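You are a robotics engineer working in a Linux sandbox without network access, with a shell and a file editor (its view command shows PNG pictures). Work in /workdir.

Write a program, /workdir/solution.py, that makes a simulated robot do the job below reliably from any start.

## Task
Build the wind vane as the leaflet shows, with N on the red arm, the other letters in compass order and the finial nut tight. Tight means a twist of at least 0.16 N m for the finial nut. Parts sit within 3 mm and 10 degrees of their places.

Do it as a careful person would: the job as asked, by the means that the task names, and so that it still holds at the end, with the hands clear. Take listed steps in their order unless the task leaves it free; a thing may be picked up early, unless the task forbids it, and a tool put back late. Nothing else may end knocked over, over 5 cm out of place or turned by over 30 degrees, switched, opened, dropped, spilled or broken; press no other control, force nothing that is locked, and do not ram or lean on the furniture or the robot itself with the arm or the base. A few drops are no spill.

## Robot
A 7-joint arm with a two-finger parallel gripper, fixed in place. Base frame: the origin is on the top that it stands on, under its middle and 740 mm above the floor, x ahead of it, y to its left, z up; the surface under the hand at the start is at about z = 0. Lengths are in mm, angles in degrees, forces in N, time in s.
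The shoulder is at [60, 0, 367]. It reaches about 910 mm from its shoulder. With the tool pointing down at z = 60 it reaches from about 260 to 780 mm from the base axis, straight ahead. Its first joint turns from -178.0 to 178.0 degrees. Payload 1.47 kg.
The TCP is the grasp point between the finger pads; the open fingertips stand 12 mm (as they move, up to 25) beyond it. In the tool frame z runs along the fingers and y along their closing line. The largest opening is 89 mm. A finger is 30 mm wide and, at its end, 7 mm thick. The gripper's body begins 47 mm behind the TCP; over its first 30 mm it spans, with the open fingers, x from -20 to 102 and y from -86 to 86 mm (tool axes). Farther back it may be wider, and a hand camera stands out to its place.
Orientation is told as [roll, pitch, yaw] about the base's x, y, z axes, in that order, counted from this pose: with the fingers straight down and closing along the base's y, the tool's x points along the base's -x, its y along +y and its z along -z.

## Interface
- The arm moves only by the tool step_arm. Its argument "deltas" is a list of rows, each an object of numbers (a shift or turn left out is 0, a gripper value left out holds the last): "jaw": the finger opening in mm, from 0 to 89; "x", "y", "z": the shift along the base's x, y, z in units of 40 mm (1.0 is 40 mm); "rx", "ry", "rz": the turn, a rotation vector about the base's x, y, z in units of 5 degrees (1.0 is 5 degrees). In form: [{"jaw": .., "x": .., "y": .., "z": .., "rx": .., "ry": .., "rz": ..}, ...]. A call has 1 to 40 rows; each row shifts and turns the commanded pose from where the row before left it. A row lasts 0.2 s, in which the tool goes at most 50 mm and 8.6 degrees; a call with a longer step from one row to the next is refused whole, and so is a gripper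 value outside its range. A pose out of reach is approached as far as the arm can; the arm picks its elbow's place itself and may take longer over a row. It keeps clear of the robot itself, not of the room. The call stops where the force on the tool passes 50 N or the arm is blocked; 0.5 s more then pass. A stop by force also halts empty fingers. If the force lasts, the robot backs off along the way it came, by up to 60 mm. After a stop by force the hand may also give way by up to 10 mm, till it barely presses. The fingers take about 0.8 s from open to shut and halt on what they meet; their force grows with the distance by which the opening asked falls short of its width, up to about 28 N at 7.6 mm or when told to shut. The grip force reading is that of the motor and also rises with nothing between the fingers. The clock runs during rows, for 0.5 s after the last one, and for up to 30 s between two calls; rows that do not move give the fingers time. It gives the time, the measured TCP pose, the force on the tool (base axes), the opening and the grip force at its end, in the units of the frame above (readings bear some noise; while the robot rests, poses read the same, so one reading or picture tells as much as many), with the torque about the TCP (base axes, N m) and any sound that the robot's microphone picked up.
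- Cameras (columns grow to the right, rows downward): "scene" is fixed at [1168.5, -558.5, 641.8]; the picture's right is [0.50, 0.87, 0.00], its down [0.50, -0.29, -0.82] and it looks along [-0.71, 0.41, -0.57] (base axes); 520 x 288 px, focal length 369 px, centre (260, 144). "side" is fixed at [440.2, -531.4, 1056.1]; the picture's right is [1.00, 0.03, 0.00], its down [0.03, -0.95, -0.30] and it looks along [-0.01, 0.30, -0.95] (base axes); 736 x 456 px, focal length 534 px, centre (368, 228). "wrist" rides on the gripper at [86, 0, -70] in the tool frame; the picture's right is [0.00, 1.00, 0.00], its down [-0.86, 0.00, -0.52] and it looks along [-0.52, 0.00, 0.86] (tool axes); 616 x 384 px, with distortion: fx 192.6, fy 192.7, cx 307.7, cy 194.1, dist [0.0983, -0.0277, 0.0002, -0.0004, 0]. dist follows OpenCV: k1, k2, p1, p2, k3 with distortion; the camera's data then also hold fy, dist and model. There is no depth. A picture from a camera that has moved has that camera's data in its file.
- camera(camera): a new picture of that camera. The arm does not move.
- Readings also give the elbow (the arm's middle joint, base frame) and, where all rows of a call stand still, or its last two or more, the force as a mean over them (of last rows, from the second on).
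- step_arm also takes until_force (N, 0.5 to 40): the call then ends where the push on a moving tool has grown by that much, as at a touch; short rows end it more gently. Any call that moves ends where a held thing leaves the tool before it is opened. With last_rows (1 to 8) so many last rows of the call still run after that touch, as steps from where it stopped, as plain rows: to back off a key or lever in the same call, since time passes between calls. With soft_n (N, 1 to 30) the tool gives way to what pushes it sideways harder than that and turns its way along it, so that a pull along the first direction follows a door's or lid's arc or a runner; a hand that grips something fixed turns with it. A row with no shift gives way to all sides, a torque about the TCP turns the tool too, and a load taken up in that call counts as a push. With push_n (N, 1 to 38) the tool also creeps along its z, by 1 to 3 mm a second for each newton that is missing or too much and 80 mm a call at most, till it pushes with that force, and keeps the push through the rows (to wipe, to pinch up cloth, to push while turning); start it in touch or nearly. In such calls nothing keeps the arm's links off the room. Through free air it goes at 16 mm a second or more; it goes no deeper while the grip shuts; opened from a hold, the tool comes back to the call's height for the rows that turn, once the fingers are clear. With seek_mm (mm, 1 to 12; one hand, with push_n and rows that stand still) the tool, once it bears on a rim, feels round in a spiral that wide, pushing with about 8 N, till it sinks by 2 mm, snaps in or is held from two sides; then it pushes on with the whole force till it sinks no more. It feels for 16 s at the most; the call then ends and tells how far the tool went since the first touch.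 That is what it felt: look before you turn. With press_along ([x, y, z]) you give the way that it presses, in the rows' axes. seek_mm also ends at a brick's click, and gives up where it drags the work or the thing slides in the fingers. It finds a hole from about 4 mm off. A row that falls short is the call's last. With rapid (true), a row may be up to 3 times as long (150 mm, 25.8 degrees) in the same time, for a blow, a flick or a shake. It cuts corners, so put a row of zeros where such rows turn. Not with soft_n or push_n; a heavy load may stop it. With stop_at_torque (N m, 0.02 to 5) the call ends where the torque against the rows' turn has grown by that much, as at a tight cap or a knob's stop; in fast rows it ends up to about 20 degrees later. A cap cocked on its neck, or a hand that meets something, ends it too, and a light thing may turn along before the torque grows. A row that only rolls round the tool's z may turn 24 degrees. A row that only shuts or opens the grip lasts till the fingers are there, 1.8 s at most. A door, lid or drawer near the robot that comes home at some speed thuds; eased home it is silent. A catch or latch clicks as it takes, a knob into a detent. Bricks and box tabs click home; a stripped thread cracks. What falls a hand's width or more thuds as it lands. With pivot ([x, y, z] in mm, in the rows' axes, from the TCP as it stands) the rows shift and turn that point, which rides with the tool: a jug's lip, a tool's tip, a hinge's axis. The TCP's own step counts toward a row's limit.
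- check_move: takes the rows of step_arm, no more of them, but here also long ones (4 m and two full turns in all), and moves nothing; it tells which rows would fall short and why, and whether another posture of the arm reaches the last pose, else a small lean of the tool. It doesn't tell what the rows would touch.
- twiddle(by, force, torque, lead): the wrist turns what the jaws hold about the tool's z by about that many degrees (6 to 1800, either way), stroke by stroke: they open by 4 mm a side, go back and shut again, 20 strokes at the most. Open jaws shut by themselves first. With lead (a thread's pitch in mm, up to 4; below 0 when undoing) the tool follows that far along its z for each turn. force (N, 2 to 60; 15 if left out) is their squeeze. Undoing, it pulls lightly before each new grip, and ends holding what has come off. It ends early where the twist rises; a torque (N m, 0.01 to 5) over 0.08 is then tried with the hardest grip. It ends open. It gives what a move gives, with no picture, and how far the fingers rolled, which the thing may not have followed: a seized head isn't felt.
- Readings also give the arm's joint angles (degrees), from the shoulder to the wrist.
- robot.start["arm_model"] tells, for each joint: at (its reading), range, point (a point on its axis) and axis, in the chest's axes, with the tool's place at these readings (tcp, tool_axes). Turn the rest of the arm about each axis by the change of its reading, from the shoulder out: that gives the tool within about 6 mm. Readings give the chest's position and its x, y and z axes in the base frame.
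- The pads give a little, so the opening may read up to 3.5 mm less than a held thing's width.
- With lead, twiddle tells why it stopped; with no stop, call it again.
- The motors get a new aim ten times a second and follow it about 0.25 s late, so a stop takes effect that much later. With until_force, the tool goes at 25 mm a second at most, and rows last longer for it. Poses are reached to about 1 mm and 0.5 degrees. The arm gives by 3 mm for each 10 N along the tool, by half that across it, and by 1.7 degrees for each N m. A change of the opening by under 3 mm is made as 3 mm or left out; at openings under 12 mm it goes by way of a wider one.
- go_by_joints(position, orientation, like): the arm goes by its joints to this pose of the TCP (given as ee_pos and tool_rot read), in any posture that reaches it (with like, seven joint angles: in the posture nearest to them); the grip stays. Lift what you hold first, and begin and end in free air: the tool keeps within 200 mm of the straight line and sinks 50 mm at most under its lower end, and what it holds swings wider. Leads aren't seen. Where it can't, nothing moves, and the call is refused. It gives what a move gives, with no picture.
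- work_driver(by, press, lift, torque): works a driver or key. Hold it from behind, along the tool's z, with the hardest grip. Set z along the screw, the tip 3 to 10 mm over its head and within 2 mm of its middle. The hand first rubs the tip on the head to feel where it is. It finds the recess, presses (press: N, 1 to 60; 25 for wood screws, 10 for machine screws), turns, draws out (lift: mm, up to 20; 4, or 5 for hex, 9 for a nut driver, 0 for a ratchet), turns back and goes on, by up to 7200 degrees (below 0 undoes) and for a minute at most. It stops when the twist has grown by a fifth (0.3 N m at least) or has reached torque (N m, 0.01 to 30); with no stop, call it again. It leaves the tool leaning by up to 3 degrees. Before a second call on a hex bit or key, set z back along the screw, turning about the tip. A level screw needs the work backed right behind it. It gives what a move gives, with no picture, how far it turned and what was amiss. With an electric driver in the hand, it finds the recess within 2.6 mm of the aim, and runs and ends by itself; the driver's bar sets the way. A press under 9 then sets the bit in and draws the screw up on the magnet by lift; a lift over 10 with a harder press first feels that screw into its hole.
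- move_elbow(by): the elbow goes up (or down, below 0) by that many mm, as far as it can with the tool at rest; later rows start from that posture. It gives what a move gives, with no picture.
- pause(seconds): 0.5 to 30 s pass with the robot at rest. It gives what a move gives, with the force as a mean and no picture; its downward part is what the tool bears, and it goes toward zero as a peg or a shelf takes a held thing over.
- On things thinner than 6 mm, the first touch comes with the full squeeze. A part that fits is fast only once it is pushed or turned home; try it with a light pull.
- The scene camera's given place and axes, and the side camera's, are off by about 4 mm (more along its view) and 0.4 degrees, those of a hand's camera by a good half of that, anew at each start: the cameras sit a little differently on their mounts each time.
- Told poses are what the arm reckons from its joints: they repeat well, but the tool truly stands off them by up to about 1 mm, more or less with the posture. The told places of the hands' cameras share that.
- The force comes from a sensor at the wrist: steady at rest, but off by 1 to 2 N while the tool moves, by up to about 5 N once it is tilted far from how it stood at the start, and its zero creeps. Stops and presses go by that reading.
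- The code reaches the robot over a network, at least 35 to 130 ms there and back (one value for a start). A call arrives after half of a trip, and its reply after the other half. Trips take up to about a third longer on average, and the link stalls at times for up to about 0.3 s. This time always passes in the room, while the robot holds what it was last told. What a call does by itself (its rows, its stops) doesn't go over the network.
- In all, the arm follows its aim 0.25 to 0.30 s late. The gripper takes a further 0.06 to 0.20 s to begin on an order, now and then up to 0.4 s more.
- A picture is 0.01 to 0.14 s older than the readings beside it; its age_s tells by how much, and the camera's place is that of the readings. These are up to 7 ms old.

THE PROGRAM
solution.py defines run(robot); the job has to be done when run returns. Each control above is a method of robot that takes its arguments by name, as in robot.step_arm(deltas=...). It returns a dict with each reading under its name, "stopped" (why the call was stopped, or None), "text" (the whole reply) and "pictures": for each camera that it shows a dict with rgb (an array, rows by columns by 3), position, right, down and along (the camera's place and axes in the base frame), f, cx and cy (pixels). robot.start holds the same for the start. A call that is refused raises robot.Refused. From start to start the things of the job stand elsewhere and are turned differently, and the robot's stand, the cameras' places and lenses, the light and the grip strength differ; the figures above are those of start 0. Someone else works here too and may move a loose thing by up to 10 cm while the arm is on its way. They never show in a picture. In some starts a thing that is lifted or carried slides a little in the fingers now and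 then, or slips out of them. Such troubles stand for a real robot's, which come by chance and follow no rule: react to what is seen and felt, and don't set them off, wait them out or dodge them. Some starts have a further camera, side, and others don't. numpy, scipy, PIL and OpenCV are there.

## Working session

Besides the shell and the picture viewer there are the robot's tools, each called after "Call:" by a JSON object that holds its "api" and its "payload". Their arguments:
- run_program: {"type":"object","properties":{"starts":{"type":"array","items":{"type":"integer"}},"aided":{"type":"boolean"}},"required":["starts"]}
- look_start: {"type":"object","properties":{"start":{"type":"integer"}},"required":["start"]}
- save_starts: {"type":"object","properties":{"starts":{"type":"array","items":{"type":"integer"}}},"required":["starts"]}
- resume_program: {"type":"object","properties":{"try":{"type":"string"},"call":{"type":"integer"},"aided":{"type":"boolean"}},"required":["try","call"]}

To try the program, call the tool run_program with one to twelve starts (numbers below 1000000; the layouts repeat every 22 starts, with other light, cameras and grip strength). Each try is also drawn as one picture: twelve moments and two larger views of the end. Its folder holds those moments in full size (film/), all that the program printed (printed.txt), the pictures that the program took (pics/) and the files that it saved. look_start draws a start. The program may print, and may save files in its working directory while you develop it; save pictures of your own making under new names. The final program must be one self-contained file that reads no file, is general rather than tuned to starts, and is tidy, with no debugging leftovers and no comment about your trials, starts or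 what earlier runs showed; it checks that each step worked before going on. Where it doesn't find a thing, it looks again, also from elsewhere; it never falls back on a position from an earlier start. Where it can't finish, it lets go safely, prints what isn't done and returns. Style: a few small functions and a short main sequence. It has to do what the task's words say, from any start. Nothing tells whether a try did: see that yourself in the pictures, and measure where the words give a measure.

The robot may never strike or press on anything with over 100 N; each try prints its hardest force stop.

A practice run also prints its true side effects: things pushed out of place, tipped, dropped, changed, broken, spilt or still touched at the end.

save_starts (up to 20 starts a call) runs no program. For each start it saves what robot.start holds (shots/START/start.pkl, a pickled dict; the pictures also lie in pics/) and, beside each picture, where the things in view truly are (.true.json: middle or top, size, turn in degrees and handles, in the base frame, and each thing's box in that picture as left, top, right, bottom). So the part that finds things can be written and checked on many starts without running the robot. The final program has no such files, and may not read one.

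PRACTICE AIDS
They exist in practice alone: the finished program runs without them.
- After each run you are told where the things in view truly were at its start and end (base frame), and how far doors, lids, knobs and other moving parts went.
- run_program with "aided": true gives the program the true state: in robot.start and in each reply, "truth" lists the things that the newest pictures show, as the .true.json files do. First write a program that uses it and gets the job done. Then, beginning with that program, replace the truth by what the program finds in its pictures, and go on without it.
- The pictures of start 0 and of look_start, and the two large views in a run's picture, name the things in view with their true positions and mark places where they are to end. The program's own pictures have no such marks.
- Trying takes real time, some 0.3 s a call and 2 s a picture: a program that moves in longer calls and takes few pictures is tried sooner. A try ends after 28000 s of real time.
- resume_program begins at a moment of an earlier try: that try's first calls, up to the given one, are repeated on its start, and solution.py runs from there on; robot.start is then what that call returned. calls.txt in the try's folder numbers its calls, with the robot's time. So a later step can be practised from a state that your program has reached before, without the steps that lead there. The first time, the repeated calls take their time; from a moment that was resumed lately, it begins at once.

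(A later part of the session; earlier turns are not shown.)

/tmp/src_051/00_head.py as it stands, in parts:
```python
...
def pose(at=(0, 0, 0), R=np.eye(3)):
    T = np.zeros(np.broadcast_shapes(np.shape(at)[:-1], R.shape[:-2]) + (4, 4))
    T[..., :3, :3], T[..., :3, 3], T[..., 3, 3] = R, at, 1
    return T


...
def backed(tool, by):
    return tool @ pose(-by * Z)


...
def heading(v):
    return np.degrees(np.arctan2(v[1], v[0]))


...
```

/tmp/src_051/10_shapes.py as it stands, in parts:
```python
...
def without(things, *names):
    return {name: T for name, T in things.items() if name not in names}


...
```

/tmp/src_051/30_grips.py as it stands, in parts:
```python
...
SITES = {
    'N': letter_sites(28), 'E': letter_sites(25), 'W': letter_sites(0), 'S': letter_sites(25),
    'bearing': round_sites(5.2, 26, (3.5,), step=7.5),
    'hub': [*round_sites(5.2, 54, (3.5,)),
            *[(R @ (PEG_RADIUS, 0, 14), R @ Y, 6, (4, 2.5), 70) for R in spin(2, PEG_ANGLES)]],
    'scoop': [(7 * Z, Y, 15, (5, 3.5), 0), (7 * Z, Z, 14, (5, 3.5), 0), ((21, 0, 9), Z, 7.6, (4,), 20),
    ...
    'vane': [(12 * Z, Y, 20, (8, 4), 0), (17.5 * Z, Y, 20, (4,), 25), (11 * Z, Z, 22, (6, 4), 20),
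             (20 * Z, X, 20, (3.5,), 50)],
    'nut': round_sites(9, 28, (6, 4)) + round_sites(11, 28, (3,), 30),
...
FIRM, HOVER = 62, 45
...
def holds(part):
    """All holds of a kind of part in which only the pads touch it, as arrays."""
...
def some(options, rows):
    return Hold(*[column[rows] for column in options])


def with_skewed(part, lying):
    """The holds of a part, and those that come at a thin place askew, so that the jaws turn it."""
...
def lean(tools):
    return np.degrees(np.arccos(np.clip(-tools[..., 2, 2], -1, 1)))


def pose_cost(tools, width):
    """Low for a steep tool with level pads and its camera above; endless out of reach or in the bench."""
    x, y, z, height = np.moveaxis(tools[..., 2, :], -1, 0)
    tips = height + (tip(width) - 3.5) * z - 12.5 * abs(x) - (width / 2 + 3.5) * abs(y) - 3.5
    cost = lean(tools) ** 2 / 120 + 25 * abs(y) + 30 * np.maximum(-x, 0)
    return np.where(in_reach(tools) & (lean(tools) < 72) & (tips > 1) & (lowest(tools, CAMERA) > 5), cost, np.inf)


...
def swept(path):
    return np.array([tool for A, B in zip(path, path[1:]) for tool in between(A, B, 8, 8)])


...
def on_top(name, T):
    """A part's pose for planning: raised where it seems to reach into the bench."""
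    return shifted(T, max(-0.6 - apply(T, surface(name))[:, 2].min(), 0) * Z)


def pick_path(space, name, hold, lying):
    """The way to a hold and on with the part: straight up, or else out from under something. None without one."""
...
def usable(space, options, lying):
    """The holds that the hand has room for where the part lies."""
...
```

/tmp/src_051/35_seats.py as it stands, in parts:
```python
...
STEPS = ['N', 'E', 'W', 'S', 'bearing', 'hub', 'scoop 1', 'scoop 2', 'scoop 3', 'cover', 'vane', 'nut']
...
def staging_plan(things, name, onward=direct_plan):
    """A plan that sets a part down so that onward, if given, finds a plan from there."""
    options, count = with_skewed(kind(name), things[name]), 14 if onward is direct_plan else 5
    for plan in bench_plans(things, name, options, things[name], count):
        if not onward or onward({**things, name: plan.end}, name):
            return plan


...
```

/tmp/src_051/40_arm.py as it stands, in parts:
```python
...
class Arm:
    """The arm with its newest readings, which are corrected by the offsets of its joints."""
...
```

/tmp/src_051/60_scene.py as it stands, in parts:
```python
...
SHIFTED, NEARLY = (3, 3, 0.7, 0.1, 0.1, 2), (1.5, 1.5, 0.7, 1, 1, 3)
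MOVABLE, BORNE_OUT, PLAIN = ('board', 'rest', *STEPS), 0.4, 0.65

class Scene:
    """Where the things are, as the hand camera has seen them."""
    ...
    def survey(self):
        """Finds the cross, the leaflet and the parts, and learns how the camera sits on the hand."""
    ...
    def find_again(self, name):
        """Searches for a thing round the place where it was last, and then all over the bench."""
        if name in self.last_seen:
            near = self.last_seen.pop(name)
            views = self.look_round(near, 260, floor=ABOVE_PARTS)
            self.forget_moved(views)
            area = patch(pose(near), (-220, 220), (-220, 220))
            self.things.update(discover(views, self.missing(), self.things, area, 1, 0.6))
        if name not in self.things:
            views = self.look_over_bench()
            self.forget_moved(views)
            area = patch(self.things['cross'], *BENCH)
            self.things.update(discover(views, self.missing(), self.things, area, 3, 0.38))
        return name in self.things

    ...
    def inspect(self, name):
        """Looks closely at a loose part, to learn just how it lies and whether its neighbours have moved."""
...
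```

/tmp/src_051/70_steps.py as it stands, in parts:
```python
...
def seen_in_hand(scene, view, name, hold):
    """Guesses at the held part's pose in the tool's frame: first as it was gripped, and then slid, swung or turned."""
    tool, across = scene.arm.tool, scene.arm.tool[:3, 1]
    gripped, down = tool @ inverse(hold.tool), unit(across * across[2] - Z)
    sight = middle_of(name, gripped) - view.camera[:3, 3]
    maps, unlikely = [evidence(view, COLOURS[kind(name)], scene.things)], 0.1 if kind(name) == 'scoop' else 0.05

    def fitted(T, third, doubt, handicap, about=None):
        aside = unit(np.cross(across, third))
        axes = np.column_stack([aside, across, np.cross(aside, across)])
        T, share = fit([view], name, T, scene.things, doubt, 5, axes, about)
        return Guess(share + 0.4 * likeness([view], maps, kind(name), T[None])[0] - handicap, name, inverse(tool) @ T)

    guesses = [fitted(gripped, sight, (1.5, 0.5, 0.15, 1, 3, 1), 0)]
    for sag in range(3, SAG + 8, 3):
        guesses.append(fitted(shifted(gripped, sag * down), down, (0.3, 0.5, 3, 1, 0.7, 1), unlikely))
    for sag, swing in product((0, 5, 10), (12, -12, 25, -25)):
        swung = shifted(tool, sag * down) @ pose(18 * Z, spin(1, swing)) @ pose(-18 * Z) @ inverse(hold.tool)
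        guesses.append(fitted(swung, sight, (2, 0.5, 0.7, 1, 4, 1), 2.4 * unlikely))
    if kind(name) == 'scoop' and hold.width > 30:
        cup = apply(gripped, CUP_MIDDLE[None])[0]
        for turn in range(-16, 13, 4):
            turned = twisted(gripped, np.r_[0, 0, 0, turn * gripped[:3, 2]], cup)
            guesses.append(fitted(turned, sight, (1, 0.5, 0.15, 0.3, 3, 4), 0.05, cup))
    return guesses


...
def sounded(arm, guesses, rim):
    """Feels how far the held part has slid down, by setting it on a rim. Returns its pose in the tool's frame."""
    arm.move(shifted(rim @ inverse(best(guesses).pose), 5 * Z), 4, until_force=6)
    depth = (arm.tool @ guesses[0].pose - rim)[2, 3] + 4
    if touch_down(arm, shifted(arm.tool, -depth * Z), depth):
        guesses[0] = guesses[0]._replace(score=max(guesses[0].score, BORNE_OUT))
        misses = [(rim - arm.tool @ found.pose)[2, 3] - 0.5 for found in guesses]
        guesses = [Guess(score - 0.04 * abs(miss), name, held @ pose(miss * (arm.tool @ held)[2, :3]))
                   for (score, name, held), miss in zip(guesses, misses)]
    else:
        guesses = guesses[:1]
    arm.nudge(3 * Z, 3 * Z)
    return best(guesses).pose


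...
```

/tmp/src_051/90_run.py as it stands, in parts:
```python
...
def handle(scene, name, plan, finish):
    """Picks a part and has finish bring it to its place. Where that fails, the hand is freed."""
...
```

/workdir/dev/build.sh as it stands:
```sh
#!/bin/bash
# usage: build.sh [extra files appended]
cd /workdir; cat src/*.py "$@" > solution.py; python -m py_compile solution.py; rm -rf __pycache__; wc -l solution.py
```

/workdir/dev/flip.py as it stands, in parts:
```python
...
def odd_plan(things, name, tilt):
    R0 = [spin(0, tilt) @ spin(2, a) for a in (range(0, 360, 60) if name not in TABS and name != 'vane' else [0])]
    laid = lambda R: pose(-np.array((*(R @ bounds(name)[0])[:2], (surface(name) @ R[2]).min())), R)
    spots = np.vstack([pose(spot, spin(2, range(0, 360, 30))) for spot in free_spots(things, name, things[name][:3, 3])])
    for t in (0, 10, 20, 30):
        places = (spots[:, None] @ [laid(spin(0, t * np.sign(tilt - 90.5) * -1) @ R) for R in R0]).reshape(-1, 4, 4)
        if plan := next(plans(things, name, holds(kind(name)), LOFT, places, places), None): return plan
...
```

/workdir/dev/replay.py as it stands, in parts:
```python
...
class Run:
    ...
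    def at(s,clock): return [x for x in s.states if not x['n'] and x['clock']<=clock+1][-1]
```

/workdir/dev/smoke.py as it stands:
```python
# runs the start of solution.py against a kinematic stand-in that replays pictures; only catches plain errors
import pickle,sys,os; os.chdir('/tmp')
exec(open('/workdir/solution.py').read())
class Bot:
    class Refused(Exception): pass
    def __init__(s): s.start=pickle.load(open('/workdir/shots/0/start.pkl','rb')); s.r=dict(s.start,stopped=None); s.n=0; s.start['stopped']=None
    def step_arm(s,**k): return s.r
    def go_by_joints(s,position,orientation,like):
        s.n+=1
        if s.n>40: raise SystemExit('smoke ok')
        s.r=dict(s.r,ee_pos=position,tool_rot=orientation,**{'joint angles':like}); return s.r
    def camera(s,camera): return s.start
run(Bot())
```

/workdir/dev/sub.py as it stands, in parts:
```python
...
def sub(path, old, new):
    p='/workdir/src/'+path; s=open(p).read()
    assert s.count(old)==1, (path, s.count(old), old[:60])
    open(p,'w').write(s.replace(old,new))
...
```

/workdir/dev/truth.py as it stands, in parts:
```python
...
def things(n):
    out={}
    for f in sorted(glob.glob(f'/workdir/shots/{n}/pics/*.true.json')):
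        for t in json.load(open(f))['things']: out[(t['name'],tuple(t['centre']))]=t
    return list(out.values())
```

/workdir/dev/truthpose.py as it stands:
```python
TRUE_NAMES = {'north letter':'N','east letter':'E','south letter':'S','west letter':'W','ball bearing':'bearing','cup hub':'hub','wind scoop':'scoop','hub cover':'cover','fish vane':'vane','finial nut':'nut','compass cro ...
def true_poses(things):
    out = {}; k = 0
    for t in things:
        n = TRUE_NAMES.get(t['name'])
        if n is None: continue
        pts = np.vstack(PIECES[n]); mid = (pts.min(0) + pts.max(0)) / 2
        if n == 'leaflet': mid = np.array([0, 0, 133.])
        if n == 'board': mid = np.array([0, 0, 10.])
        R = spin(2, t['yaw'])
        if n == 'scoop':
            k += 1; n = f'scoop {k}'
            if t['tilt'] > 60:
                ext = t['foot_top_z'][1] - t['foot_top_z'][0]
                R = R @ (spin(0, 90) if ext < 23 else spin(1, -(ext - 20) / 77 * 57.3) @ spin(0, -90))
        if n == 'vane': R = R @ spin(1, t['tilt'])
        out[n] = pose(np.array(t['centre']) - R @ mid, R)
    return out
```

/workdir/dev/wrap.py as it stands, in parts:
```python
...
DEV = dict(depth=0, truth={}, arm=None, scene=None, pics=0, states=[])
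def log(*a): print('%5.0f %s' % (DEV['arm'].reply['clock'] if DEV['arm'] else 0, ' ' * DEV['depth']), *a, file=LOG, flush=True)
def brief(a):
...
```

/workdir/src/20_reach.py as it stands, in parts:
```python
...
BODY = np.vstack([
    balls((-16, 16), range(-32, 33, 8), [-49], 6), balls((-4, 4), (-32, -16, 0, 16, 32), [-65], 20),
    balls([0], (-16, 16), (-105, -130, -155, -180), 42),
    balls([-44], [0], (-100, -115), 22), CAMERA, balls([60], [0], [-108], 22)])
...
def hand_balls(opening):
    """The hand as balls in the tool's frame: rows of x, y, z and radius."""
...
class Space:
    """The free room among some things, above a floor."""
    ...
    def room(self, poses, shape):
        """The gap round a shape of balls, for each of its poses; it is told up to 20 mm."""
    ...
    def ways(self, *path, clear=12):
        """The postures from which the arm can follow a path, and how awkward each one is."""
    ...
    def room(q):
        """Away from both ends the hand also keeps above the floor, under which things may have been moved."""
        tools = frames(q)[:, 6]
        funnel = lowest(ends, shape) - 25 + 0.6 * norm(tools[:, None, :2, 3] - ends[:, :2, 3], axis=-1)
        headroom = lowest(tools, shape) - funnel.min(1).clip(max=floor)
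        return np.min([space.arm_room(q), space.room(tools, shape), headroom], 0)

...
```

```bash
cd /workdir && sed -n 258,301p runs/051_start182/log.txt | cut -c1-170; sed -n 314,335p runs/051_start182/log.txt | grep -v " \. "| cut -c1-170; sed -n 640,670p runs/051_start182/log.txt | cut -c1-170
```

```text
  601     . [ 0.  -0.3 -0.9] [ 343.7 -223.6  173.9] F [ 1.5 -0.1  2.9] 25.2
  603     . [ 0.2  0.  -0.9] [ 343.8 -223.6  173.7] F [-1.1 -0.3  5.8] 25.2
  606    . circle 1.0 [ 343.8 -223.7  173.5] F [-1.5  0.1  6.5] 25.2
  606    press 3.5
  610    . circle 1.7 [ 344.  -224.2  173.2] F [-0.6 -0.9  3.8] 25.2
  610    press 3.5
  613    . circle 2.4 [ 343.7 -224.1  173.1] F [-0.5 -0.3  3.6] 25.2
  613    press 14
  614     . [-0.1 -0.  -0.8] [ 343.7 -224.1  173.1] F [-1.3  0.5  6.4] 25.2
  616     . [-0.2  0.1 -0.9] [ 343.8 -224.1  173.1] F [-2.3  1.4  9.2] 25.2
  617     . [-0.3  0.2 -0.9] [ 343.7 -224.1  172.9] F [-1.3  2.8 11.2] 25.2
  619     . [-0.2  0.4 -0.9] [ 343.7 -224.1  172.9] F [-0.9  1.  10.3] 25.2
  620     . [-0.1  0.2 -0.9] [ 343.7 -224.1  172.7] F [-1.6  1.6 12.5] 25.2
  622     . [-0.2  0.3 -0.9] [ 343.9 -223.9  172.3] F [-2.6  2.2 14.7] 25.2
  622    release bearing Hold(w26 c12 skew0)
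  626    press_bearing
  632     . 0.0 [ 343.6 -222.9  193.1] F [-0.1  0.  -0.1] 13.2
  632     press 41
  633      . [-0.1 -0.  -0.8] [ 342.7 -223.2  192. ] F [-0.2  0.1 -0.1] 13.2
  635      . [ 0.3  0.2 -1.7] [ 343.8 -223.1  191.3] F [-0.1  0.1 -0.2] 13.2
  636      . [-0.2  0.1 -1.1] [ 343.7 -223.1  189.9] F [-0.2  0.2 -0.1] 13.2
  638      . [-0.2  0.1 -2.1] [ 343.4 -222.   188.1] F [ 0.  -0.1  0. ] 13.2
  639      . [-0.  -0.5 -2.7] [ 343.3 -222.4  184.6] F [-0.1  0.1 -0.1] 13.2
  641      . [ 0.  -0.2 -4. ] [ 342.6 -222.7  181.4] F [ 0.2  0.  -0.2] 13.2
  642      . [ 0.4 -0.1 -4. ] [ 343.  -222.9  178.9] F [-3.   1.   6.1] 13.7
  644      . [-0.4  0.1 -3.8] [ 345.3 -223.9  178.1] F [-0.1  1.7 11. ] 12.4
  646      . [ 0.   0.3 -1.2] [ 345.3 -223.9  178.1] F [-0.5  2.4 13.6] 12.8
  647      . [-0.1  0.4 -0.9] [ 345.5 -223.9  178.1] F [-1.1  3.2 16.1] 12.8
  649      . [-0.1  0.5 -0.9] [ 345.8 -223.9  178.1] F [-1.3  2.  17.6] 12.8
  650      . [-0.2  0.3 -0.9] [ 345.8 -224.1  178.3] F [-1.2  2.1 17.6] 12.8
  652      . [-0.2  0.3 -0.9] [ 345.8 -224.1  178.2] F [-0.6  1.7 19.4] 12.8
  653      . [-0.1  0.3 -0.9] [ 346.1 -224.1  178.2] F [-1.   2.4 21.7] 12.8
  654      . [-0.1  0.4 -0.9] [ 346.3 -224.1  178.1] F [-2.3  3.2 24.5] 13.2
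  656      . [-0.3  0.5 -0.9] [ 346.2 -224.   178.1] F [-2.   1.3 23.8] 13.2
  657      . [-0.3  0.2 -0.9] [ 346.1 -224.1  177.9] F [-1.1  2.5 25.6] 13.2
  659      . [-0.1  0.4 -0.9] [ 346.4 -224.2  177.3] F [-1.4  3.1 26.9] 13.2
  660      . [-0.2  0.5 -0.9] [ 346.3 -224.1  176.9] F [-1.2  1.4 26.7] 13.2
  662      . [-0.2  0.2 -0.9] [ 345.9 -223.8  175.3] F [-0.7  0.8 25.3] 13.2
  663      . [-0.1  0.1 -2.4] [ 346.2 -223.6  173. ] F [-1.1  1.  26.8] 13.2
  665      . [-0.1  0.1 -3.5] [ 346.1 -223.7  170.3] F [-1.8  1.7 28.4] 13.7
  667      . [-0.3  0.3 -4. ] [ 344.9 -223.5  170. ] F [-10.    3.2  41. ] 9.6
  669     STOP stopped in row 5: the held thing left the tool; the commanded pose is now the measured one [ 343.  -221.8  170.2] [0.1 0.3 0.6] 12.8
  669     . [ 0.  0. 15.] [ 343.  -221.8  170.2] F [0.1 0.3 0.6] 12.8
  672     confirm bearing
  724  !! advance it does not sit on its seat
  724  advance bearing
  724   find_on_cross bearing
  741    -> look views[63, 64] 1s
  741    fit cross [63, 64] share 0.57 moved [0.1 0.3 0.6] [-0.  0. -0.] err[ 0.4 -0.1  0.8][-0.  0.  0.]
  741   -> find_on_cross True 4s
  741   inspect bearing
  760    -> look views[65, 66, 67] 1s
  760   press_bearing
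  766    press 41
 1409    sounded scoop 3 0.27 err[-309.7  -48.2   16.4][157. -20.  85.] scoop 3 0.07 err[-307.9  -47.6  -17.1][-84. -10. 145.] scoop 3 -0.06 err[-305.9  -48.2  -13.4][-85
 1413     . 0.0 [ 274.7 -249.4  112.5] F [-0.3 -0.7 -0.3] 34.0
 1413     lower inf
 1414      . [ 0.   0.  -0.9] [ 274.9 -249.3  111.3] F [-0.3 -0.6 -0.2] 34.0
 1416      . [ 0.   0.  -0.9] [ 274.9 -249.3  111.3] F [-0.2 -0.6 -0.3] 34.0
 1417      . [ 0.   0.  -0.9] [ 275.  -249.3  110.1] F [-0.3 -0.7 -0.3] 34.0
 1419      . [ 0.   0.  -0.9] [ 274.9 -249.2  109.7] F [-0.2 -0.8  1.6] 34.0
 1419     -> lower True 0s
 1420     . [0. 0. 6.] [ 274.6 -249.3  115.1] F [-0.4 -0.6 -0.3] 34.0
 1420    FELT nominal [-3.  12.4  3.7] seen [-3.  12.4  3.7]
 1423    . 0.0 [ 267.1 -248.4  109.8] F [-0.4 -0.4 -0.5] 34.0
 1423    lower 3.3
 1424     . [ 0.1 -0.1 -2. ] [ 267.6 -248.6  108. ] F [-0.3 -0.7 -0.5] 34.0
 1426     . [-0.2  0.1 -0.9] [ 267.5 -248.7  108. ] F [-0.3 -0.6 -0.4] 34.0
 1427     . [-0.2  0.1 -0.9] [ 267.8 -248.6  106.7] F [-0.3 -0.6 -0.4] 34.0
 1428     . [-0.4  0.1 -0.9] [ 266.5 -248.9  106. ] F [-0.3 -0.8 -0.1] 34.0
 1430     . [ 0.5  0.3 -0.9] [ 267.3 -248.4  105.7] F [-0.7 -0.7  2.5] 34.0
 1433     . circle 1.1 [ 267.2 -248.4  104.9] F [-0.4 -0.8 -0.3] 34.0
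 1435     . [ 0.  -0.1 -0.9] [ 267.4 -248.7  103.9] F [-0.3 -0.6 -0.3] 34.0
 1436     . [ 0.  -0.  -0.9] [ 267.4 -248.6  103.9] F [-0.3 -0.5 -0.3] 34.0
 1438     . [ 0.  -0.  -0.9] [ 267.5 -248.5  102.9] F [-0.7 -0.6 -0.2] 34.0
 1439     . [-0.  -0.  -0.9] [ 267.3 -248.6  101.6] F [-0.5 -0.8 -0.1] 34.0
 1441     . [-0.  -0.1 -0.9] [ 267.4 -248.4  100.7] F [-0.2 -0.8 -0.2] 34.0
 1442     . [ 0.  -0.1 -0.9] [ 267.4 -248.4  100.7] F [-0.3 -0.8  0. ] 34.0
 1444     . [ 0.  -0.1 -0.9] [ 267.3 -248.4   99.7] F [-0.4 -0.7  0.1] 34.0
 1445     . [ 0.  -0.  -0.9] [ 267.3 -248.6   98.6] F [-0.3 -0.7  0. ] 34.0
 1446     . [ 0.  -0.  -2.3] [ 267.4 -248.5   96.4] F [-0.3 -0.6 -0.2] 34.0
 1448     . [ 0.  -0.  -0.9] [ 267.2 -248.5   95.6] F [-0.3 -0.5  0.5] 34.0
 1449     . [ 0.  -0.  -0.9] [ 267.2 -248.4   95.1] F [-0.2 -0.8  2.2] 34.0
 1449    -> lower True 0s
 1449    turn_hub Hold(w36 c98 skew0)
```

```bash
cd /workdir && cat dev/flip.py; python - <<'EOF'
exec(open('dev/sub.py').read())
sub('60_scene.py', "MOVABLE, BORNE_OUT, PLAIN = ('board', 'rest', *STEPS), 0.4, 0.65", "MOVABLE = ('board', 'rest', *STEPS)\nFAINT, BORNE_OUT, PLAIN = 0.38, 0.4, 0.65")
sub('60_scene.py', "self.things, area, 3, 0.38))", "self.things, area, 3, FAINT))")
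sub('70_steps.py', """    guesses = [fitted(gripped, sight, (1.5, 0.5, 0.15, 1, 3, 1), 0)]
""", """    unmoved = fitted(gripped, sight, (1.5, 0.5, 0.15, 1, 3, 1), 0)
    guesses = [unmoved._replace(score=max(unmoved.score, FAINT))]
""")
sub('70_steps.py', """        guesses[0] = guesses[0]._replace(score=max(guesses[0].score, BORNE_OUT))
""", "")
sub('30_grips.py', """             (20 * Z, X, 20, (3.5,), 50)],""", """             (20 * Z, X, 20, (3.5,), 50),
             *[((x, 0, 11.8), across, width, (6, 4), 65 + abs(x)) for x in (-28, 28, 48)
               for across, width in ((Y, 3.8), (Z, 5))]],""")
EOF
cat > /tmp/v.py <<'EOF'
exec(open('/workdir/dev/replay.py').read())
R=Run('051_start176')
t=time.time(); print(len(holds('vane').cost), time.time()-t)
for c in (2204,2255,2277):
    th=R.at(c+1)['things']
    if 'vane' not in th: continue
    for onward in (direct_plan, staging_plan, None):
        t=time.time(); p=staging_plan(th,'vane',onward)
        print(c, p and (p.hold.width,round(p.hold.cost),p.hold.tool[:3,3],lean(th['vane']@p.hold.aim).round(),p.place[2,:3]), round(time.time()-t))
EOF
OMP_NUM_THREADS=1 python /tmp/v.py
```

```text
# ======================== dev: lay some parts down in odd poses before they are fitted ========================
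_adv2, ODD = advance, {'hub': [90, 180], 'cover': [125, 180], 'nut': [90], 'N': [100], 'vane': [90]}
def odd_plan(things, name, tilt):
    R0 = [spin(0, tilt) @ spin(2, a) for a in (range(0, 360, 60) if name not in TABS and name != 'vane' else [0])]
    laid = lambda R: pose(-np.array((*(R @ bounds(name)[0])[:2], (surface(name) @ R[2]).min())), R)
    spots = np.vstack([pose(spot, spin(2, range(0, 360, 30))) for spot in free_spots(things, name, things[name][:3, 3])])
    for t in (0, 10, 20, 30):
        places = (spots[:, None] @ [laid(spin(0, t * np.sign(tilt - 90.5) * -1) @ R) for R in R0]).reshape(-1, 4, 4)
        if plan := next(plans(things, name, holds(kind(name)), LOFT, places, places), None): return plan
def advance(scene, name):
    while ODD.get(name) and name in scene.things:
        tilt = ODD[name].pop(0)
        scene.inspect(name)
        if plan := odd_plan(scene.things, name, tilt):
            log('ODD', name, tilt, brief(plan)); handle(scene, name, plan, set_down)
        else: log('ODD none', name, tilt)
    return _adv2(scene, name)
3217 1.4024062156677246
2255 None 2
2255 None 2
2255 None 2
2277 None 2
2277 None 2
2277 None 2
```

```bash
cd /workdir && cat > /tmp/v.py <<'EOF'
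exec(open('/workdir/dev/replay.py').read())
R=Run('051_start176')
th=R.at(2278)['things']; name='vane'
space=Space(without(th,name)); lying=on_top(name,th[name])
opt=with_skewed('vane',th[name]); print(len(opt.cost))
u=usable(space,opt,lying); print(len(u.cost), Counter(u.width.tolist()))
for i in np.argsort(u.cost)[:14]:
    h=some(u,i); tool=lying@h.aim
    p=pick_path(space,name,h,lying)
    print(h.width,round(h.cost),h.tool[:3,3].round(),lean(tool).round(),heading(tool[:3,0]).round(),p is not None, space.room(swept((backed(tool,HOVER),tool)),hand_balls(h.opening)).min().round(1), len(space.ways(tool)[0]))
EOF
OMP_NUM_THREADS=1 python /tmp/v.py
```

```text
7725
0 Counter()
```

```bash
cd /workdir && cat >> /tmp/v.py <<'EOF'
o=holds('vane'); print(Counter(o.width.tolist()))
for w in (3.8,5,22):
    q=some(o,o.width==w); tools=lying@q.aim; pc=pose_cost(tools,q.width); ok=np.isfinite(pc); print(w,ok.sum())
    if ok.any():
        print(space.room(tools[ok],BODY).max(), space.room(tools[ok],hand_balls(w)).max(), space.room(tools[ok],hand_balls(w+12)).max())
EOF
OMP_NUM_THREADS=1 python /tmp/v.py
```

```text
7725
0 Counter()
Counter({20.0: 985, 3.8: 937, 5.0: 683, 22.0: 612})
3.8 0
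5 187
20.0 -1.6805401749789892 0.21616907846187416
22 131
20.0 2.193152884320484 1.225749800689595
```

```bash
cd /workdir && cat >> /tmp/v.py <<'EOF'
q=some(o,o.width==5); tools=lying@q.aim; ok=np.isfinite(pose_cost(tools,q.width)); q=some(q,ok); tools=tools[ok]
site=(q.tool@pose(20*Z))[:,0,3]
print(np.unique(site.round(-1),return_counts=True))
for k in ('cross','board','E','scoop 1','scoop 2','scoop 3'):
    print(k, Space({k:th[k]},-np.inf).room(tools,hand_balls(5)).round(0)[np.argsort(site)][::8])
print(np.sort(site).round()[::8])
EOF
OMP_NUM_THREADS=1 python /tmp/v.py | tail -8
```

```text
(array([-40., -30., -20.,  20.,  30.,  40.,  50.,  60.]), array([ 6,  2, 10, 16, 35, 95, 17,  6]))
cross [-23.  20.  19.  -4.  -8.   2.   2.   2.   5.   6.  -4. -22.   4.   6.   7. -24. -23. -15.   8. -10. -24.  11.   5.   5.]
board [-2. -2. -3. 20. 20. 20. 20. 20. 20. 20. 20. 20. 20. 20. 20. 20. 20. 20. 20. 20. 20. 20. 20. 20.]
E [-15.  18.  16.   2.   5. -14.  -4.  -9.  -9.  -8.   2.  10. -10. -14.  -6.  11.  11.  12.  -3.   7.  14.   0. -14. -13.]
scoop 1 [20. 20. 20. 13.  6. 20. 20. 20. 20. 20. 20. 17. 20. 20. 20. 16. 16.  7. 20. 20. 15. 20. 20. 20.]
scoop 2 [-15.  20.  20.  10.  -7. -13.  20.  10. -12. -13.  -7.  -0.   7. -11. -13.  -2.  -1.  -5. -12.  -6.  -2. -11.   9.  17.]
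scoop 3 [ 17.  20.  20. -39. -22.  20.  20.  20.  20.  20.  16. -29.  20.   2. -22.  -9.  -9. -18. -22. -27. -23. -28.  20.  20.]
[-37. -21. -18.  21.  24.  28.  32.  34.  34.  36.  36.  37.  37.  38.  38.  38.  39.  40.  40.  42.  43.  48.  52.  55.]
```

```bash
cd /workdir && python - <<'EOF'
exec(open('dev/sub.py').read())
sub('30_grips.py', """             (20 * Z, X, 20, (3.5,), 50),
             *[((x, 0, 11.8), across, width, (6, 4), 65 + abs(x)) for x in (-28, 28, 48)
               for across, width in ((Y, 3.8), (Z, 5))]],""", """             (20 * Z, X, 20, (3.5,), 50), ((-64, 0, 21.2), Z, 39.6, (6, 4), 180),
             *[((x, 0, 11.8), way, width, (6, 4), 150) for x in (-28, 35) for way, width in ((Y, 3.8), (Z, 5))]],""")
EOF
cat > /tmp/v.py <<'EOF'
exec(open('/workdir/dev/replay.py').read())
R=Run('051_start176')
t=time.time(); print(len(holds('vane').cost), time.time()-t)
for c in (2255,2277,2294):
    th=R.at(c+1)['things']
    for onward in (direct_plan, staging_plan, None):
        t=time.time(); p=staging_plan(th,'vane',onward)
        print(c, p and (p.hold.width,round(p.hold.cost),p.hold.tool[:3,3],lean(th['vane']@p.hold.aim).round(),p.place[2,:3]), round(time.time()-t))
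EOF
OMP_NUM_THREADS=1 python /tmp/v.py
cat > dev/vanetest.py <<'EOF'


# ======================== dev: move the vane by its spare holds ========================
def _run(robot):
    scene = Scene(Arm(robot)); scene.survey(); DEV['scene'] = scene
    full = list(SITES['vane'])
    for label, sites, onward in (('odd', full, 0), ('fish', full[4:5], None), ('odd', full, 0), ('shaft', full[5:], None), ('shaft', full[5:], None)):
        try:
            if 'vane' not in scene.things: scene.find_again('vane')
            scene.inspect('vane')
            if label == 'odd' and scene.things['vane'][2, 2] < .7: continue
            SITES['vane'] = sites; holds.cache_clear()
            plan = odd_plan(scene.things, 'vane', 90) if label == 'odd' else staging_plan(scene.things, 'vane', None)
            log('TEST', label, brief(plan))
            if plan: handle(scene, 'vane', plan, set_down)
        except Trouble as e: print(label, e)
    scene.inspect('vane')
EOF
dev/build.sh dev/truthpose.py dev/wrap.py dev/flip.py dev/vanetest.py
```

```text
3502 1.3504338264465332
2255 None 3
2255 None 13
2255 (np.float64(39.6), 215, array([-64.  ,  20.33,  21.2 ]), np.float64(21.0), array([-0.06,  0.94, -0.35])) 1
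2277 None 2
2277 None 12
2277 (np.float64(39.6), 216, array([-64.  ,  20.33,  21.2 ]), np.float64(21.0), array([-0.06,  0.94, -0.35])) 1
2294 None 3
2294 None 12
2294 (np.float64(39.6), 216, array([-64.  ,  20.33,  21.2 ]), np.float64(21.0), array([-0.06,  0.94, -0.35])) 1
2087 solution.py
```

Call:
{"api": "run_program", "payload": {"starts": [178,176,183], "aided": true}}

```text
start 178: the program ran to its end; ended at 307 s after 175 calls; force stops 0; side effects: none; picture: runs/052_start178/film.png
truly, at the start (base frame, mm): north letter middle [664.0, -315.0, 27.0], turned -137.0 degrees; east letter middle [464.0, -387.0, 27.0], turned -56.0 degrees; south letter middle [767.0, -461.0, 27.0], turned 47.0 degrees; west letter middle [759.0, -182.0, 27.0], turned -152.0 degrees; ball bearing middle [691.0, -446.0, 5.0], turned 106.0 degrees; cup hub middle [745.0, -332.0, 11.0], turned 14.0 degrees; wind scoop middle [293.0, 57.0, 16.0], turned -131.0 degrees; wind scoop middle [376.0, -69.0, 9.0], turned 55.0 degrees; wind scoop middle [332.0, -290.0, 9.0], turned 170.0 degrees; hub cover middle [194.0, -117.0, 15.0], turned -65.0 degrees; fish vane middle [521.0, 35.0, 20.0], turned 152.0 degrees; finial nut middle [379.0, 143.0, 14.0], turned -63.0 degrees; leaflet middle [313.0, -477.0, 133.0], turned 130.0 degrees; compass cross middle [506.0, -201.0, 73.0], turned 135.0 degrees; cup board middle [313.0, -17.0, 10.0], turned 127.0 degrees
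truly, at the end (base frame, mm): north letter middle [664.0, -315.0, 27.0], turned -137.0 degrees; east letter middle [464.0, -387.0, 27.0], turned -56.0 degrees; south letter middle [767.0, -461.0, 27.0], turned 47.0 degrees; west letter middle [759.0, -182.0, 27.0], turned -152.0 degrees; ball bearing middle [691.0, -446.0, 5.0], turned 106.0 degrees; cup hub middle [745.0, -332.0, 11.0], turned 14.0 degrees; wind scoop middle [293.0, 57.0, 16.0], turned -131.0 degrees; wind scoop middle [373.0, -64.0, 9.0], turned 47.0 degrees; wind scoop middle [332.0, -290.0, 9.0], turned 170.0 degrees; hub cover middle [194.0, -117.0, 15.0], turned -65.0 degrees; fish vane middle [326.0, -180.0, 12.0], turned -151.0 degrees; finial nut middle [379.0, 143.0, 14.0], turned -63.0 degrees; compass cross middle [506.0, -201.0, 73.0], turned 135.0 degrees; cup board middle [313.0, -17.0, 10.0], turned 127.0 degrees; leaflet middle [313.0, -477.0, 133.0], turned 130.0 degrees; vane rest middle [627.0, -82.0, 12.0], turned 135.0 degrees

start 176: the program ran to its end; ended at 342 s after 194 calls; force stops 0; side effects: none; picture: runs/052_start176/film.png
truly, at the start (base frame, mm): north letter middle [247.0, -95.0, 27.0], turned -136.0 degrees; east letter middle [208.0, -215.0, 27.0], turned 151.0 degrees; south letter middle [294.0, -231.0, 27.0], turned 45.0 degrees; west letter middle [290.0, 53.0, 27.0], turned 64.0 degrees; ball bearing middle [88.0, -291.0, 5.0], turned -33.0 degrees; cup hub middle [249.0, -26.0, 11.0], turned -86.0 degrees; wind scoop middle [561.0, -293.0, 9.0], turned 103.0 degrees; wind scoop middle [703.0, -302.0, 25.0], turned 78.0 degrees; wind scoop middle [765.0, 49.0, 9.0], turned -12.0 degrees; hub cover middle [643.0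, 15.0, 15.0], turned -147.0 degrees; fish vane middle [380.0, -289.0, 32.0], turned 172.0 degrees; finial nut middle [779.0, -233.0, 14.0], turned 165.0 degrees; compass cross middle [450.0, -115.0, 73.0], turned 0.0 degrees; vane rest middle [441.0, -286.0, 12.0], turned -7.0 degrees; cup board middle [655.0, -205.0, 10.0], turned -4.0 degrees
truly, at the end (base frame, mm): north letter middle [247.0, -95.0, 27.0], turned -136.0 degrees; east letter middle [208.0, -215.0, 27.0], turned 151.0 degrees; south letter middle [294.0, -231.0, 27.0], turned 45.0 degrees; west letter middle [290.0, 53.0, 27.0], turned 64.0 degrees; ball bearing middle [88.0, -291.0, 5.0], turned -33.0 degrees; cup hub middle [249.0, -26.0, 11.0], turned -86.0 degrees; wind scoop middle [561.0, -293.0, 9.0], turned 103.0 degrees; wind scoop middle [703.0, -302.0, 25.0], turned 78.0 degrees; wind scoop middle [765.0, 49.0, 9.0], turned -12.0 degrees; hub cover middle [643.0, 15.0, 15.0], turned -147.0 degrees; fish vane middle [892.0, -108.0, 9.0], turned -150.0 degrees; finial nut middle [779.0, -233.0, 14.0], turned 165.0 degrees; cup board middle [655.0, -205.0, 10.0], turned -4.0 degrees; compass cross middle [450.0, -115.0, 73.0], turned 0.0 degrees; vane rest middle [441.0, -286.0, 12.0], turned -7.0 degrees

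start 183: the program ran to its end; ended at 272 s after 150 calls; force stops 0; side effects: none; picture: runs/052_start183/film.png
truly, at the start (base frame, mm): north letter middle [255.0, 147.0, 27.0], turned -179.0 degrees; east letter middle [376.0, 298.0, 27.0], turned -79.0 degrees; south letter middle [452.0, -27.0, 27.0], turned -43.0 degrees; west letter middle [404.0, -86.0, 27.0], turned -59.0 degrees; ball bearing middle [316.0, 101.0, 5.0], turned 65.0 degrees; cup hub middle [291.0, -44.0, 11.0], turned 121.0 degrees; wind scoop middle [598.0, 444.0, 9.0], turned 59.0 degrees; wind scoop middle [655.0, 388.0, 14.0], turned 61.0 degrees; wind scoop middle [695.0, 138.0, 9.0], turned 129.0 degrees; hub cover middle [541.0, 601.0, 15.0], turned -54.0 degrees; fish vane middle [585.0, 52.0, 32.0], turned 45.0 degrees; finial nut middle [550.0, 464.0, 14.0], turned -75.0 degrees; compass cross middle [470.0, 166.0, 73.0], turned 45.0 degrees; cup board middle [656.0, 302.0, 10.0], turned 40.0 degrees; vane rest middle [584.0, 52.0, 12.0], turned 45.0 degrees; leaflet middle [232.0, 400.0, 133.0], turned 37.0 degrees
truly, at the end (base frame, mm): north letter middle [255.0, 147.0, 27.0], turned -179.0 degrees; east letter middle [368.0, 305.0, 27.0], turned -92.0 degrees; south letter middle [452.0, -27.0, 27.0], turned -43.0 degrees; west letter middle [404.0, -86.0, 27.0], turned -59.0 degrees; ball bearing middle [316.0, 101.0, 5.0], turned 65.0 degrees; cup hub middle [291.0, -44.0, 11.0], turned 121.0 degrees; wind scoop middle [598.0, 444.0, 9.0], turned 59.0 degrees; wind scoop middle [655.0, 388.0, 14.0], turned 61.0 degrees; wind scoop middle [695.0, 138.0, 9.0], turned 129.0 degrees; hub cover middle [541.0, 601.0, 15.0], turned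 -54.0 degrees; fish vane middle [473.0, 319.0, 12.0], turned 29.0 degrees; finial nut middle [550.0, 464.0, 14.0], turned -75.0 degrees; compass cross middle [470.0, 166.0, 73.0], turned 45.0 degrees; cup board middle [656.0, 302.0, 10.0], turned 40.0 degrees; leaflet middle [232.0, 400.0, 133.0], turned 37.0 degrees; vane rest middle [584.0, 50.0, 12.0], turned 45.0 degrees
```

```bash
cd /workdir && for s in 178 176 183; do echo == $s; grep "TEST\|shut\|INHAND\|!!\|STOP\|search vane" runs/052_start$s/log.txt | cut -c1-175; done
```

```text
== 178
    3   shut 0.0 F [-0.1  0.  -0.3] lean 0
   69   -> search vane 0.89 err[-0.2  0.2 -0.1][ 0.  0. -0.] vane 0.84 err[-0.6  0.2 -0.1][ 0.  0. -1.] vane 0.59 err[-16.5   8.5   0.3][  -0.    0. -180.] 14s
  111   -> search vane 0.91 err[-0.4 -0.2  0.1][ 0.  0. -0.] 0s
  111  TEST odd Plan(Hold(w20 c83 skew0) lean 60 at [256.3 222.8  10.2] up [0. 1. 0.])
  122   shut 19.9 F [0.1 0.4 1.2] lean 30
  135   INHAND vane 22 lean 60 camup 0.9 nominal err[ 2.6  0.1 -1.1][ 94. -26. -69.] used err[ 2.1 -0.1 -1. ][ 96. -24. -71.] w 19.9
  174   -> search vane 0.74 err[ 2.7  0.3 -0.1][100. -24. -71.] vane 0.48 err[16.1 13.   9.7][-106.  -30. -115.] vane 0.48 err[-2.3  6.   8.8][ 54. -77.  -8.] 3s
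  174  TEST fish None
  194   -> search vane 0.73 err[2.  0.2 0.1][ 99. -25. -69.] vane 0.48 err[14.  17.4 11.2][109.  65. 127.] vane 0.46 err[-2.7  7.6 11.7][ 45. -78.  -1.] 2s
  211   -> search vane 0.75 err[1.9 0.1 0.1][ 99. -26. -68.] vane 0.47 err[-3.2  7.2 11.6][ 45. -78.  -1.] vane 0.46 err[14.9 17.4 11.4][-108.  -66. -127.] 4s
  211  TEST shaft Plan(Hold(w5 c150 skew0) lean 4 at [ 342.2 -199.8   10.6] up [ 0.1  1.  -0. ])
  226   shut 5.9 F [-1.5  0.2  0.9] lean 4
  236   INHAND vane 33 lean 4 camup 0.1 nominal err[-1.4 -1.2 -0. ][-99. -27. -68.] used err[-1.  -1.5 -0.1][-98. -26. -68.] w 5.9
  261   -> search vane 0.76 err[-1.1 -3.1 -0.1][-87. -25. -55.] vane 0.56 err[ -1.7 -22.8   6.8][  55.  100. -139.] vane 0.55 err[ 6.2 -6.5  5.2][-72.  33.  -5.] 1s
  261  TEST shaft Plan(Hold(w5 c166 skew0) lean 11 at [ 331.6 -203.5   10.5] up [-0.   1.   0.2])
  278   shut 5.9 F [-0.7  0.4  0.1] lean 11
  282   INHAND vane 38 lean 11 camup 0.0 nominal err[-2.9 -1.1 -1. ][-88.  22. -55.] used err[-1.8 -1.8 -1.3][-87.  22. -57.] w 5.9
  307   -> search vane 0.83 err[-0.9 -2.3 -0. ][-93.  25. -70.] vane 0.65 err[ 4.1 -9.8  8.1][-43.  78.  -0.] vane 0.62 err[ 4.1 -9.9  8.4][-40.  78.   2.] 1s
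== 176
    3   shut 0.0 F [-0.2 -0.2  0.2] lean 0
   72   -> search vane 0.84 err[-0.8  0.2  0.4][-0.  0.  0.] vane 0.79 err[-0.8 -0.2 -0.4][-1.  0.  0.] vane 0.78 err[-0.9  0.2  0.2][-0.  0.  0.] 10s
  118   -> search vane 0.90 err[-0.7  0.3  0.3][-0.  0. -0.] vane 0.54 err[70.5 -9.2  0.5][0. 0. 1.] vane 0.38 err[ 72.2  -1.6 -11.5][0. 0. 7.] 0s
  118  TEST odd Plan(Hold(w20 c83 skew0) lean 60 at [ 904.  -101.6   10.2] up [0. 1. 0.])
  131   shut 20.0 F [ 0.9 -0.9  3.1] lean 30
  142   INHAND vane 21 lean 60 camup 0.9 nominal err[ 0.6 -1.5  1.6][-95. -25. -69.] used err[ 0.1 -1.2  1.3][-96. -27. -71.] w 20.0
  182   -> search vane 0.74 err[ 0.5 -0.2  1.6][-99. -30. -70.] vane 0.48 err[ 8.  -3.3 11.7][-79.  43.   0.] vane 0.45 err[ -2.3 -22.7  11.5][  61.  111. -127.] 1s
  182  TEST fish None
  197   -> search vane 0.72 err[ 0.4 -0.4  1.2][-98. -29. -69.] vane 0.47 err[ 7.8 -4.  11.7][-79.  44.  -0.] vane 0.44 err[ -1.  -20.6  11.6][  61.  111. -127.] 2s
  213   -> search vane 0.80 err[ 0.3 -0.3  1. ][-98. -29. -69.] vane 0.48 err[ -2.7 -22.7  11.5][  61.  111. -127.] vane 0.47 err[ 5.1 -5.4 11.8][-80.  42.   2.] 1s
  213  TEST shaft Plan(Hold(w5 c257 skew36) lean 46 at [ 893.  -216.5   11.1] up [ 0.1  1.  -0. ])
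  226   shut 5.9 F [ 1.2 -0.3  3.3] lean 46
  236   INHAND vane 32 lean 46 camup 0.7 nominal err[-0.   4.5  3.9][-27.  99. -71.] used err[-1.6  2.9  3.8][-27.  97. -74.] w 5.9
  274   -> search vane 0.81 err[-0.1  2.1  1. ][-26.  99. -68.] vane 0.81 err[-0.1  2.1  1. ][-26.  99. -67.] vane 0.55 err[-4.8 -5.8 11.7][46. 78. -1.] 1s
  274  TEST shaft Plan(Hold(w5 c177 skew0) lean 45 at [ 892.9 -125.7   10.9] up [0.1 1.  0. ])
  289   shut 5.9 F [0.1 1.3 0.3] lean 46
  302   INHAND vane 37 lean 46 camup 0.7 nominal err[0.1 1.5 4.8][-99.  28. -67.] used err[ 0.8  1.  -6.4][-100.   30.  -66.] w 5.9
  342   -> search vane 0.86 err[-0.1  0.4  1.4][-99.  26. -68.] vane 0.49 err[ 1.6 -6.4 11.7][-47.  77.   3.] vane 0.48 err[ 5.1 -5.8  9.1][-51.  80.  -3.] 1s
== 183
    3   shut 0.0 F [-0.1  0.1  0. ] lean 0
   72   -> search vane 0.87 err[1.9 0.7 0.3][ 0. -0. -0.] vane 0.86 err[1.8 0.6 0.3][-0. -0. -0.] vane 0.85 err[1.7 0.6 0.4][-0. -0. -0.] 13s
  112   -> search vane 0.78 err[1.7 0.6 1. ][-0. -1.  0.] vane 0.78 err[1.7 0.6 1.1][-0. -1.  0.] vane 0.53 err[ -0.1  -1.6 -11.4][-0.  0. -4.] 1s
  112  TEST odd None
  132   -> search vane 0.82 err[1.5 0.4 0.8][ 0. -0. -0.] vane 0.47 err[  9.8   5.  -11.5][-0.  0. -2.] 0s
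  132  TEST fish None
  146   -> search vane 0.83 err[1.8 0.5 0.8][ 0. -0.  0.] vane 0.47 err[  2.6  -0.3 -11.3][-0.  0. -3.] 0s
  146  TEST odd None
  166   -> search vane 0.86 err[1.7 0.7 0.8][ 0. -0.  0.] vane 0.57 err[  3.5  -5.7 -11.4][-0.  0. -1.] vane 0.54 err[-47.2 -48.9   0.8][ 0. -0.  1.] 0s
  166  TEST shaft Plan(Hold(w4 c150 skew0) lean 0 at [464.1 351.6   0. ] up [0. 0. 1.])
  182   shut 4.0 F [ 0.2 -0.1  0. ] lean 2
  191   INHAND vane 31 lean 0 camup 0.0 nominal err[ 1.  -0.1  0.3][1. 0. 0.] used err[1.3 0.1 0. ][ 1. -0.  0.] w 4.0
  228   -> search vane 0.85 err[1.  1.1 0.4][ 0. -0. -0.] 0s
  228  TEST shaft Plan(Hold(w4 c150 skew0) lean 0 at [472.1 347.    0. ] up [0. 0. 1.])
  241   shut 4.0 F [ 0.  -0.1  0.3] lean 1
  248   INHAND vane 36 lean 0 camup -0.0 nominal err[ 3.2 -0.1  0.2][-0.  0. -0.] used err[ 3.3 -0.3  0.3][0. 1. 0.] w 4.0
  272   -> search vane 0.79 err[ 2.3  0.2 -0.3][ 91. -27. -65.] vane 0.61 err[-3.2  7.1  8. ][ 41. -75.  -0.] vane 0.56 err[-1.8  6.6  7.5][ 47. -71.  -7.] 1s
```

```bash
cd /workdir; dev/build.sh dev/truthpose.py dev/wrap.py && (OMP_NUM_THREADS=1 timeout 500 python dev/smoke.py 2>&1 | tail -3); dev/build.sh; awk 'length>120' solution.py; python -m pyflakes solution.py 2>&1 | head; grep -n "#" solution.py | grep -v "\-\-\-\-" ; grep -n "open(\|truth\|pickle\|import" solution.py
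```

```text
2051 solution.py
smoke ok
1915 solution.py
python3.13: No module named pyflakes
445:# tool: its pose in the frame of the held part; aim: the same before the jaws have squared the part up.
447:# place: where the part is let go; end: the pose that it then settles into.
461:# Where a part can be pinched: middle, closing line, width, how deep the pads go (best first), cost.
609:# A part may slide down in the fingers by SAG, so it is carried to a LOFT above its place.
847:# offsets: of the joints' readings; error: in how the camera sits; clarity: how plainly its pictures show edges.
1066:# Limits of hue (degrees), strength, lightness and redness (logs of ratios).
1085:# Turns that leave a thing's silhouette much the same.
8:from collections import Counter, namedtuple
9:from contextlib import suppress
10:from functools import cache, cached_property, partial
11:from itertools import islice, product
13:import cv2
14:import numpy as np
15:from scipy.sparse.csgraph import dijkstra
16:from scipy.spatial import ConvexHull, cKDTree
17:from scipy.spatial.transform import Rotation
grep: warning: stray \ before -
grep: warning: stray \ before -
grep: warning: stray \ before -
```

```bash
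cd /workdir && python - <<'EOF'
import ast,re
src=open('solution.py').read(); t=ast.parse(src)
names=set()
for n in ast.walk(t):
    if isinstance(n,(ast.FunctionDef,ast.ClassDef)): names.add(n.name)
for n in t.body:
    if isinstance(n,ast.Assign):
        for x in ast.walk(n.targets[0]):
            if isinstance(x,ast.Name): names.add(x.id)
    if isinstance(n,(ast.Import,ast.ImportFrom)):
        for a in n.names: names.add(a.asname or a.name)
print([n for n in names if len(re.findall(r'\b'+n+r'\b',src))<2])
# unused locals / args
for f in ast.walk(t):
    if isinstance(f,ast.FunctionDef):
        stores={x.id for x in ast.walk(f) if isinstance(x,ast.Name) and isinstance(x.ctx,ast.Store)}|{a.arg for a in f.args.args}
        loads={x.id for x in ast.walk(f) if isinstance(x,ast.Name) and isinstance(x.ctx,ast.Load)}
        u=stores-loads-{'_','self'}
        if u: print(f.name,u)
print(sorted([(f.end_lineno-f.lineno+1,f.name) for f in ast.walk(t) if isinstance(f,ast.FunctionDef)])[-8:])
EOF
cp solution.py /tmp/final_a.py; md5sum solution.py
```

```text
['run']
[(22, 'shortest_way'), (24, 'feel_on'), (24, 'lower'), (25, 'plans'), (25, 'viewpoints'), (26, 'postures'), (26, 'route'), (26, 'seen_in_hand')]
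b6192225667dd92dc838206360526830  solution.py
```

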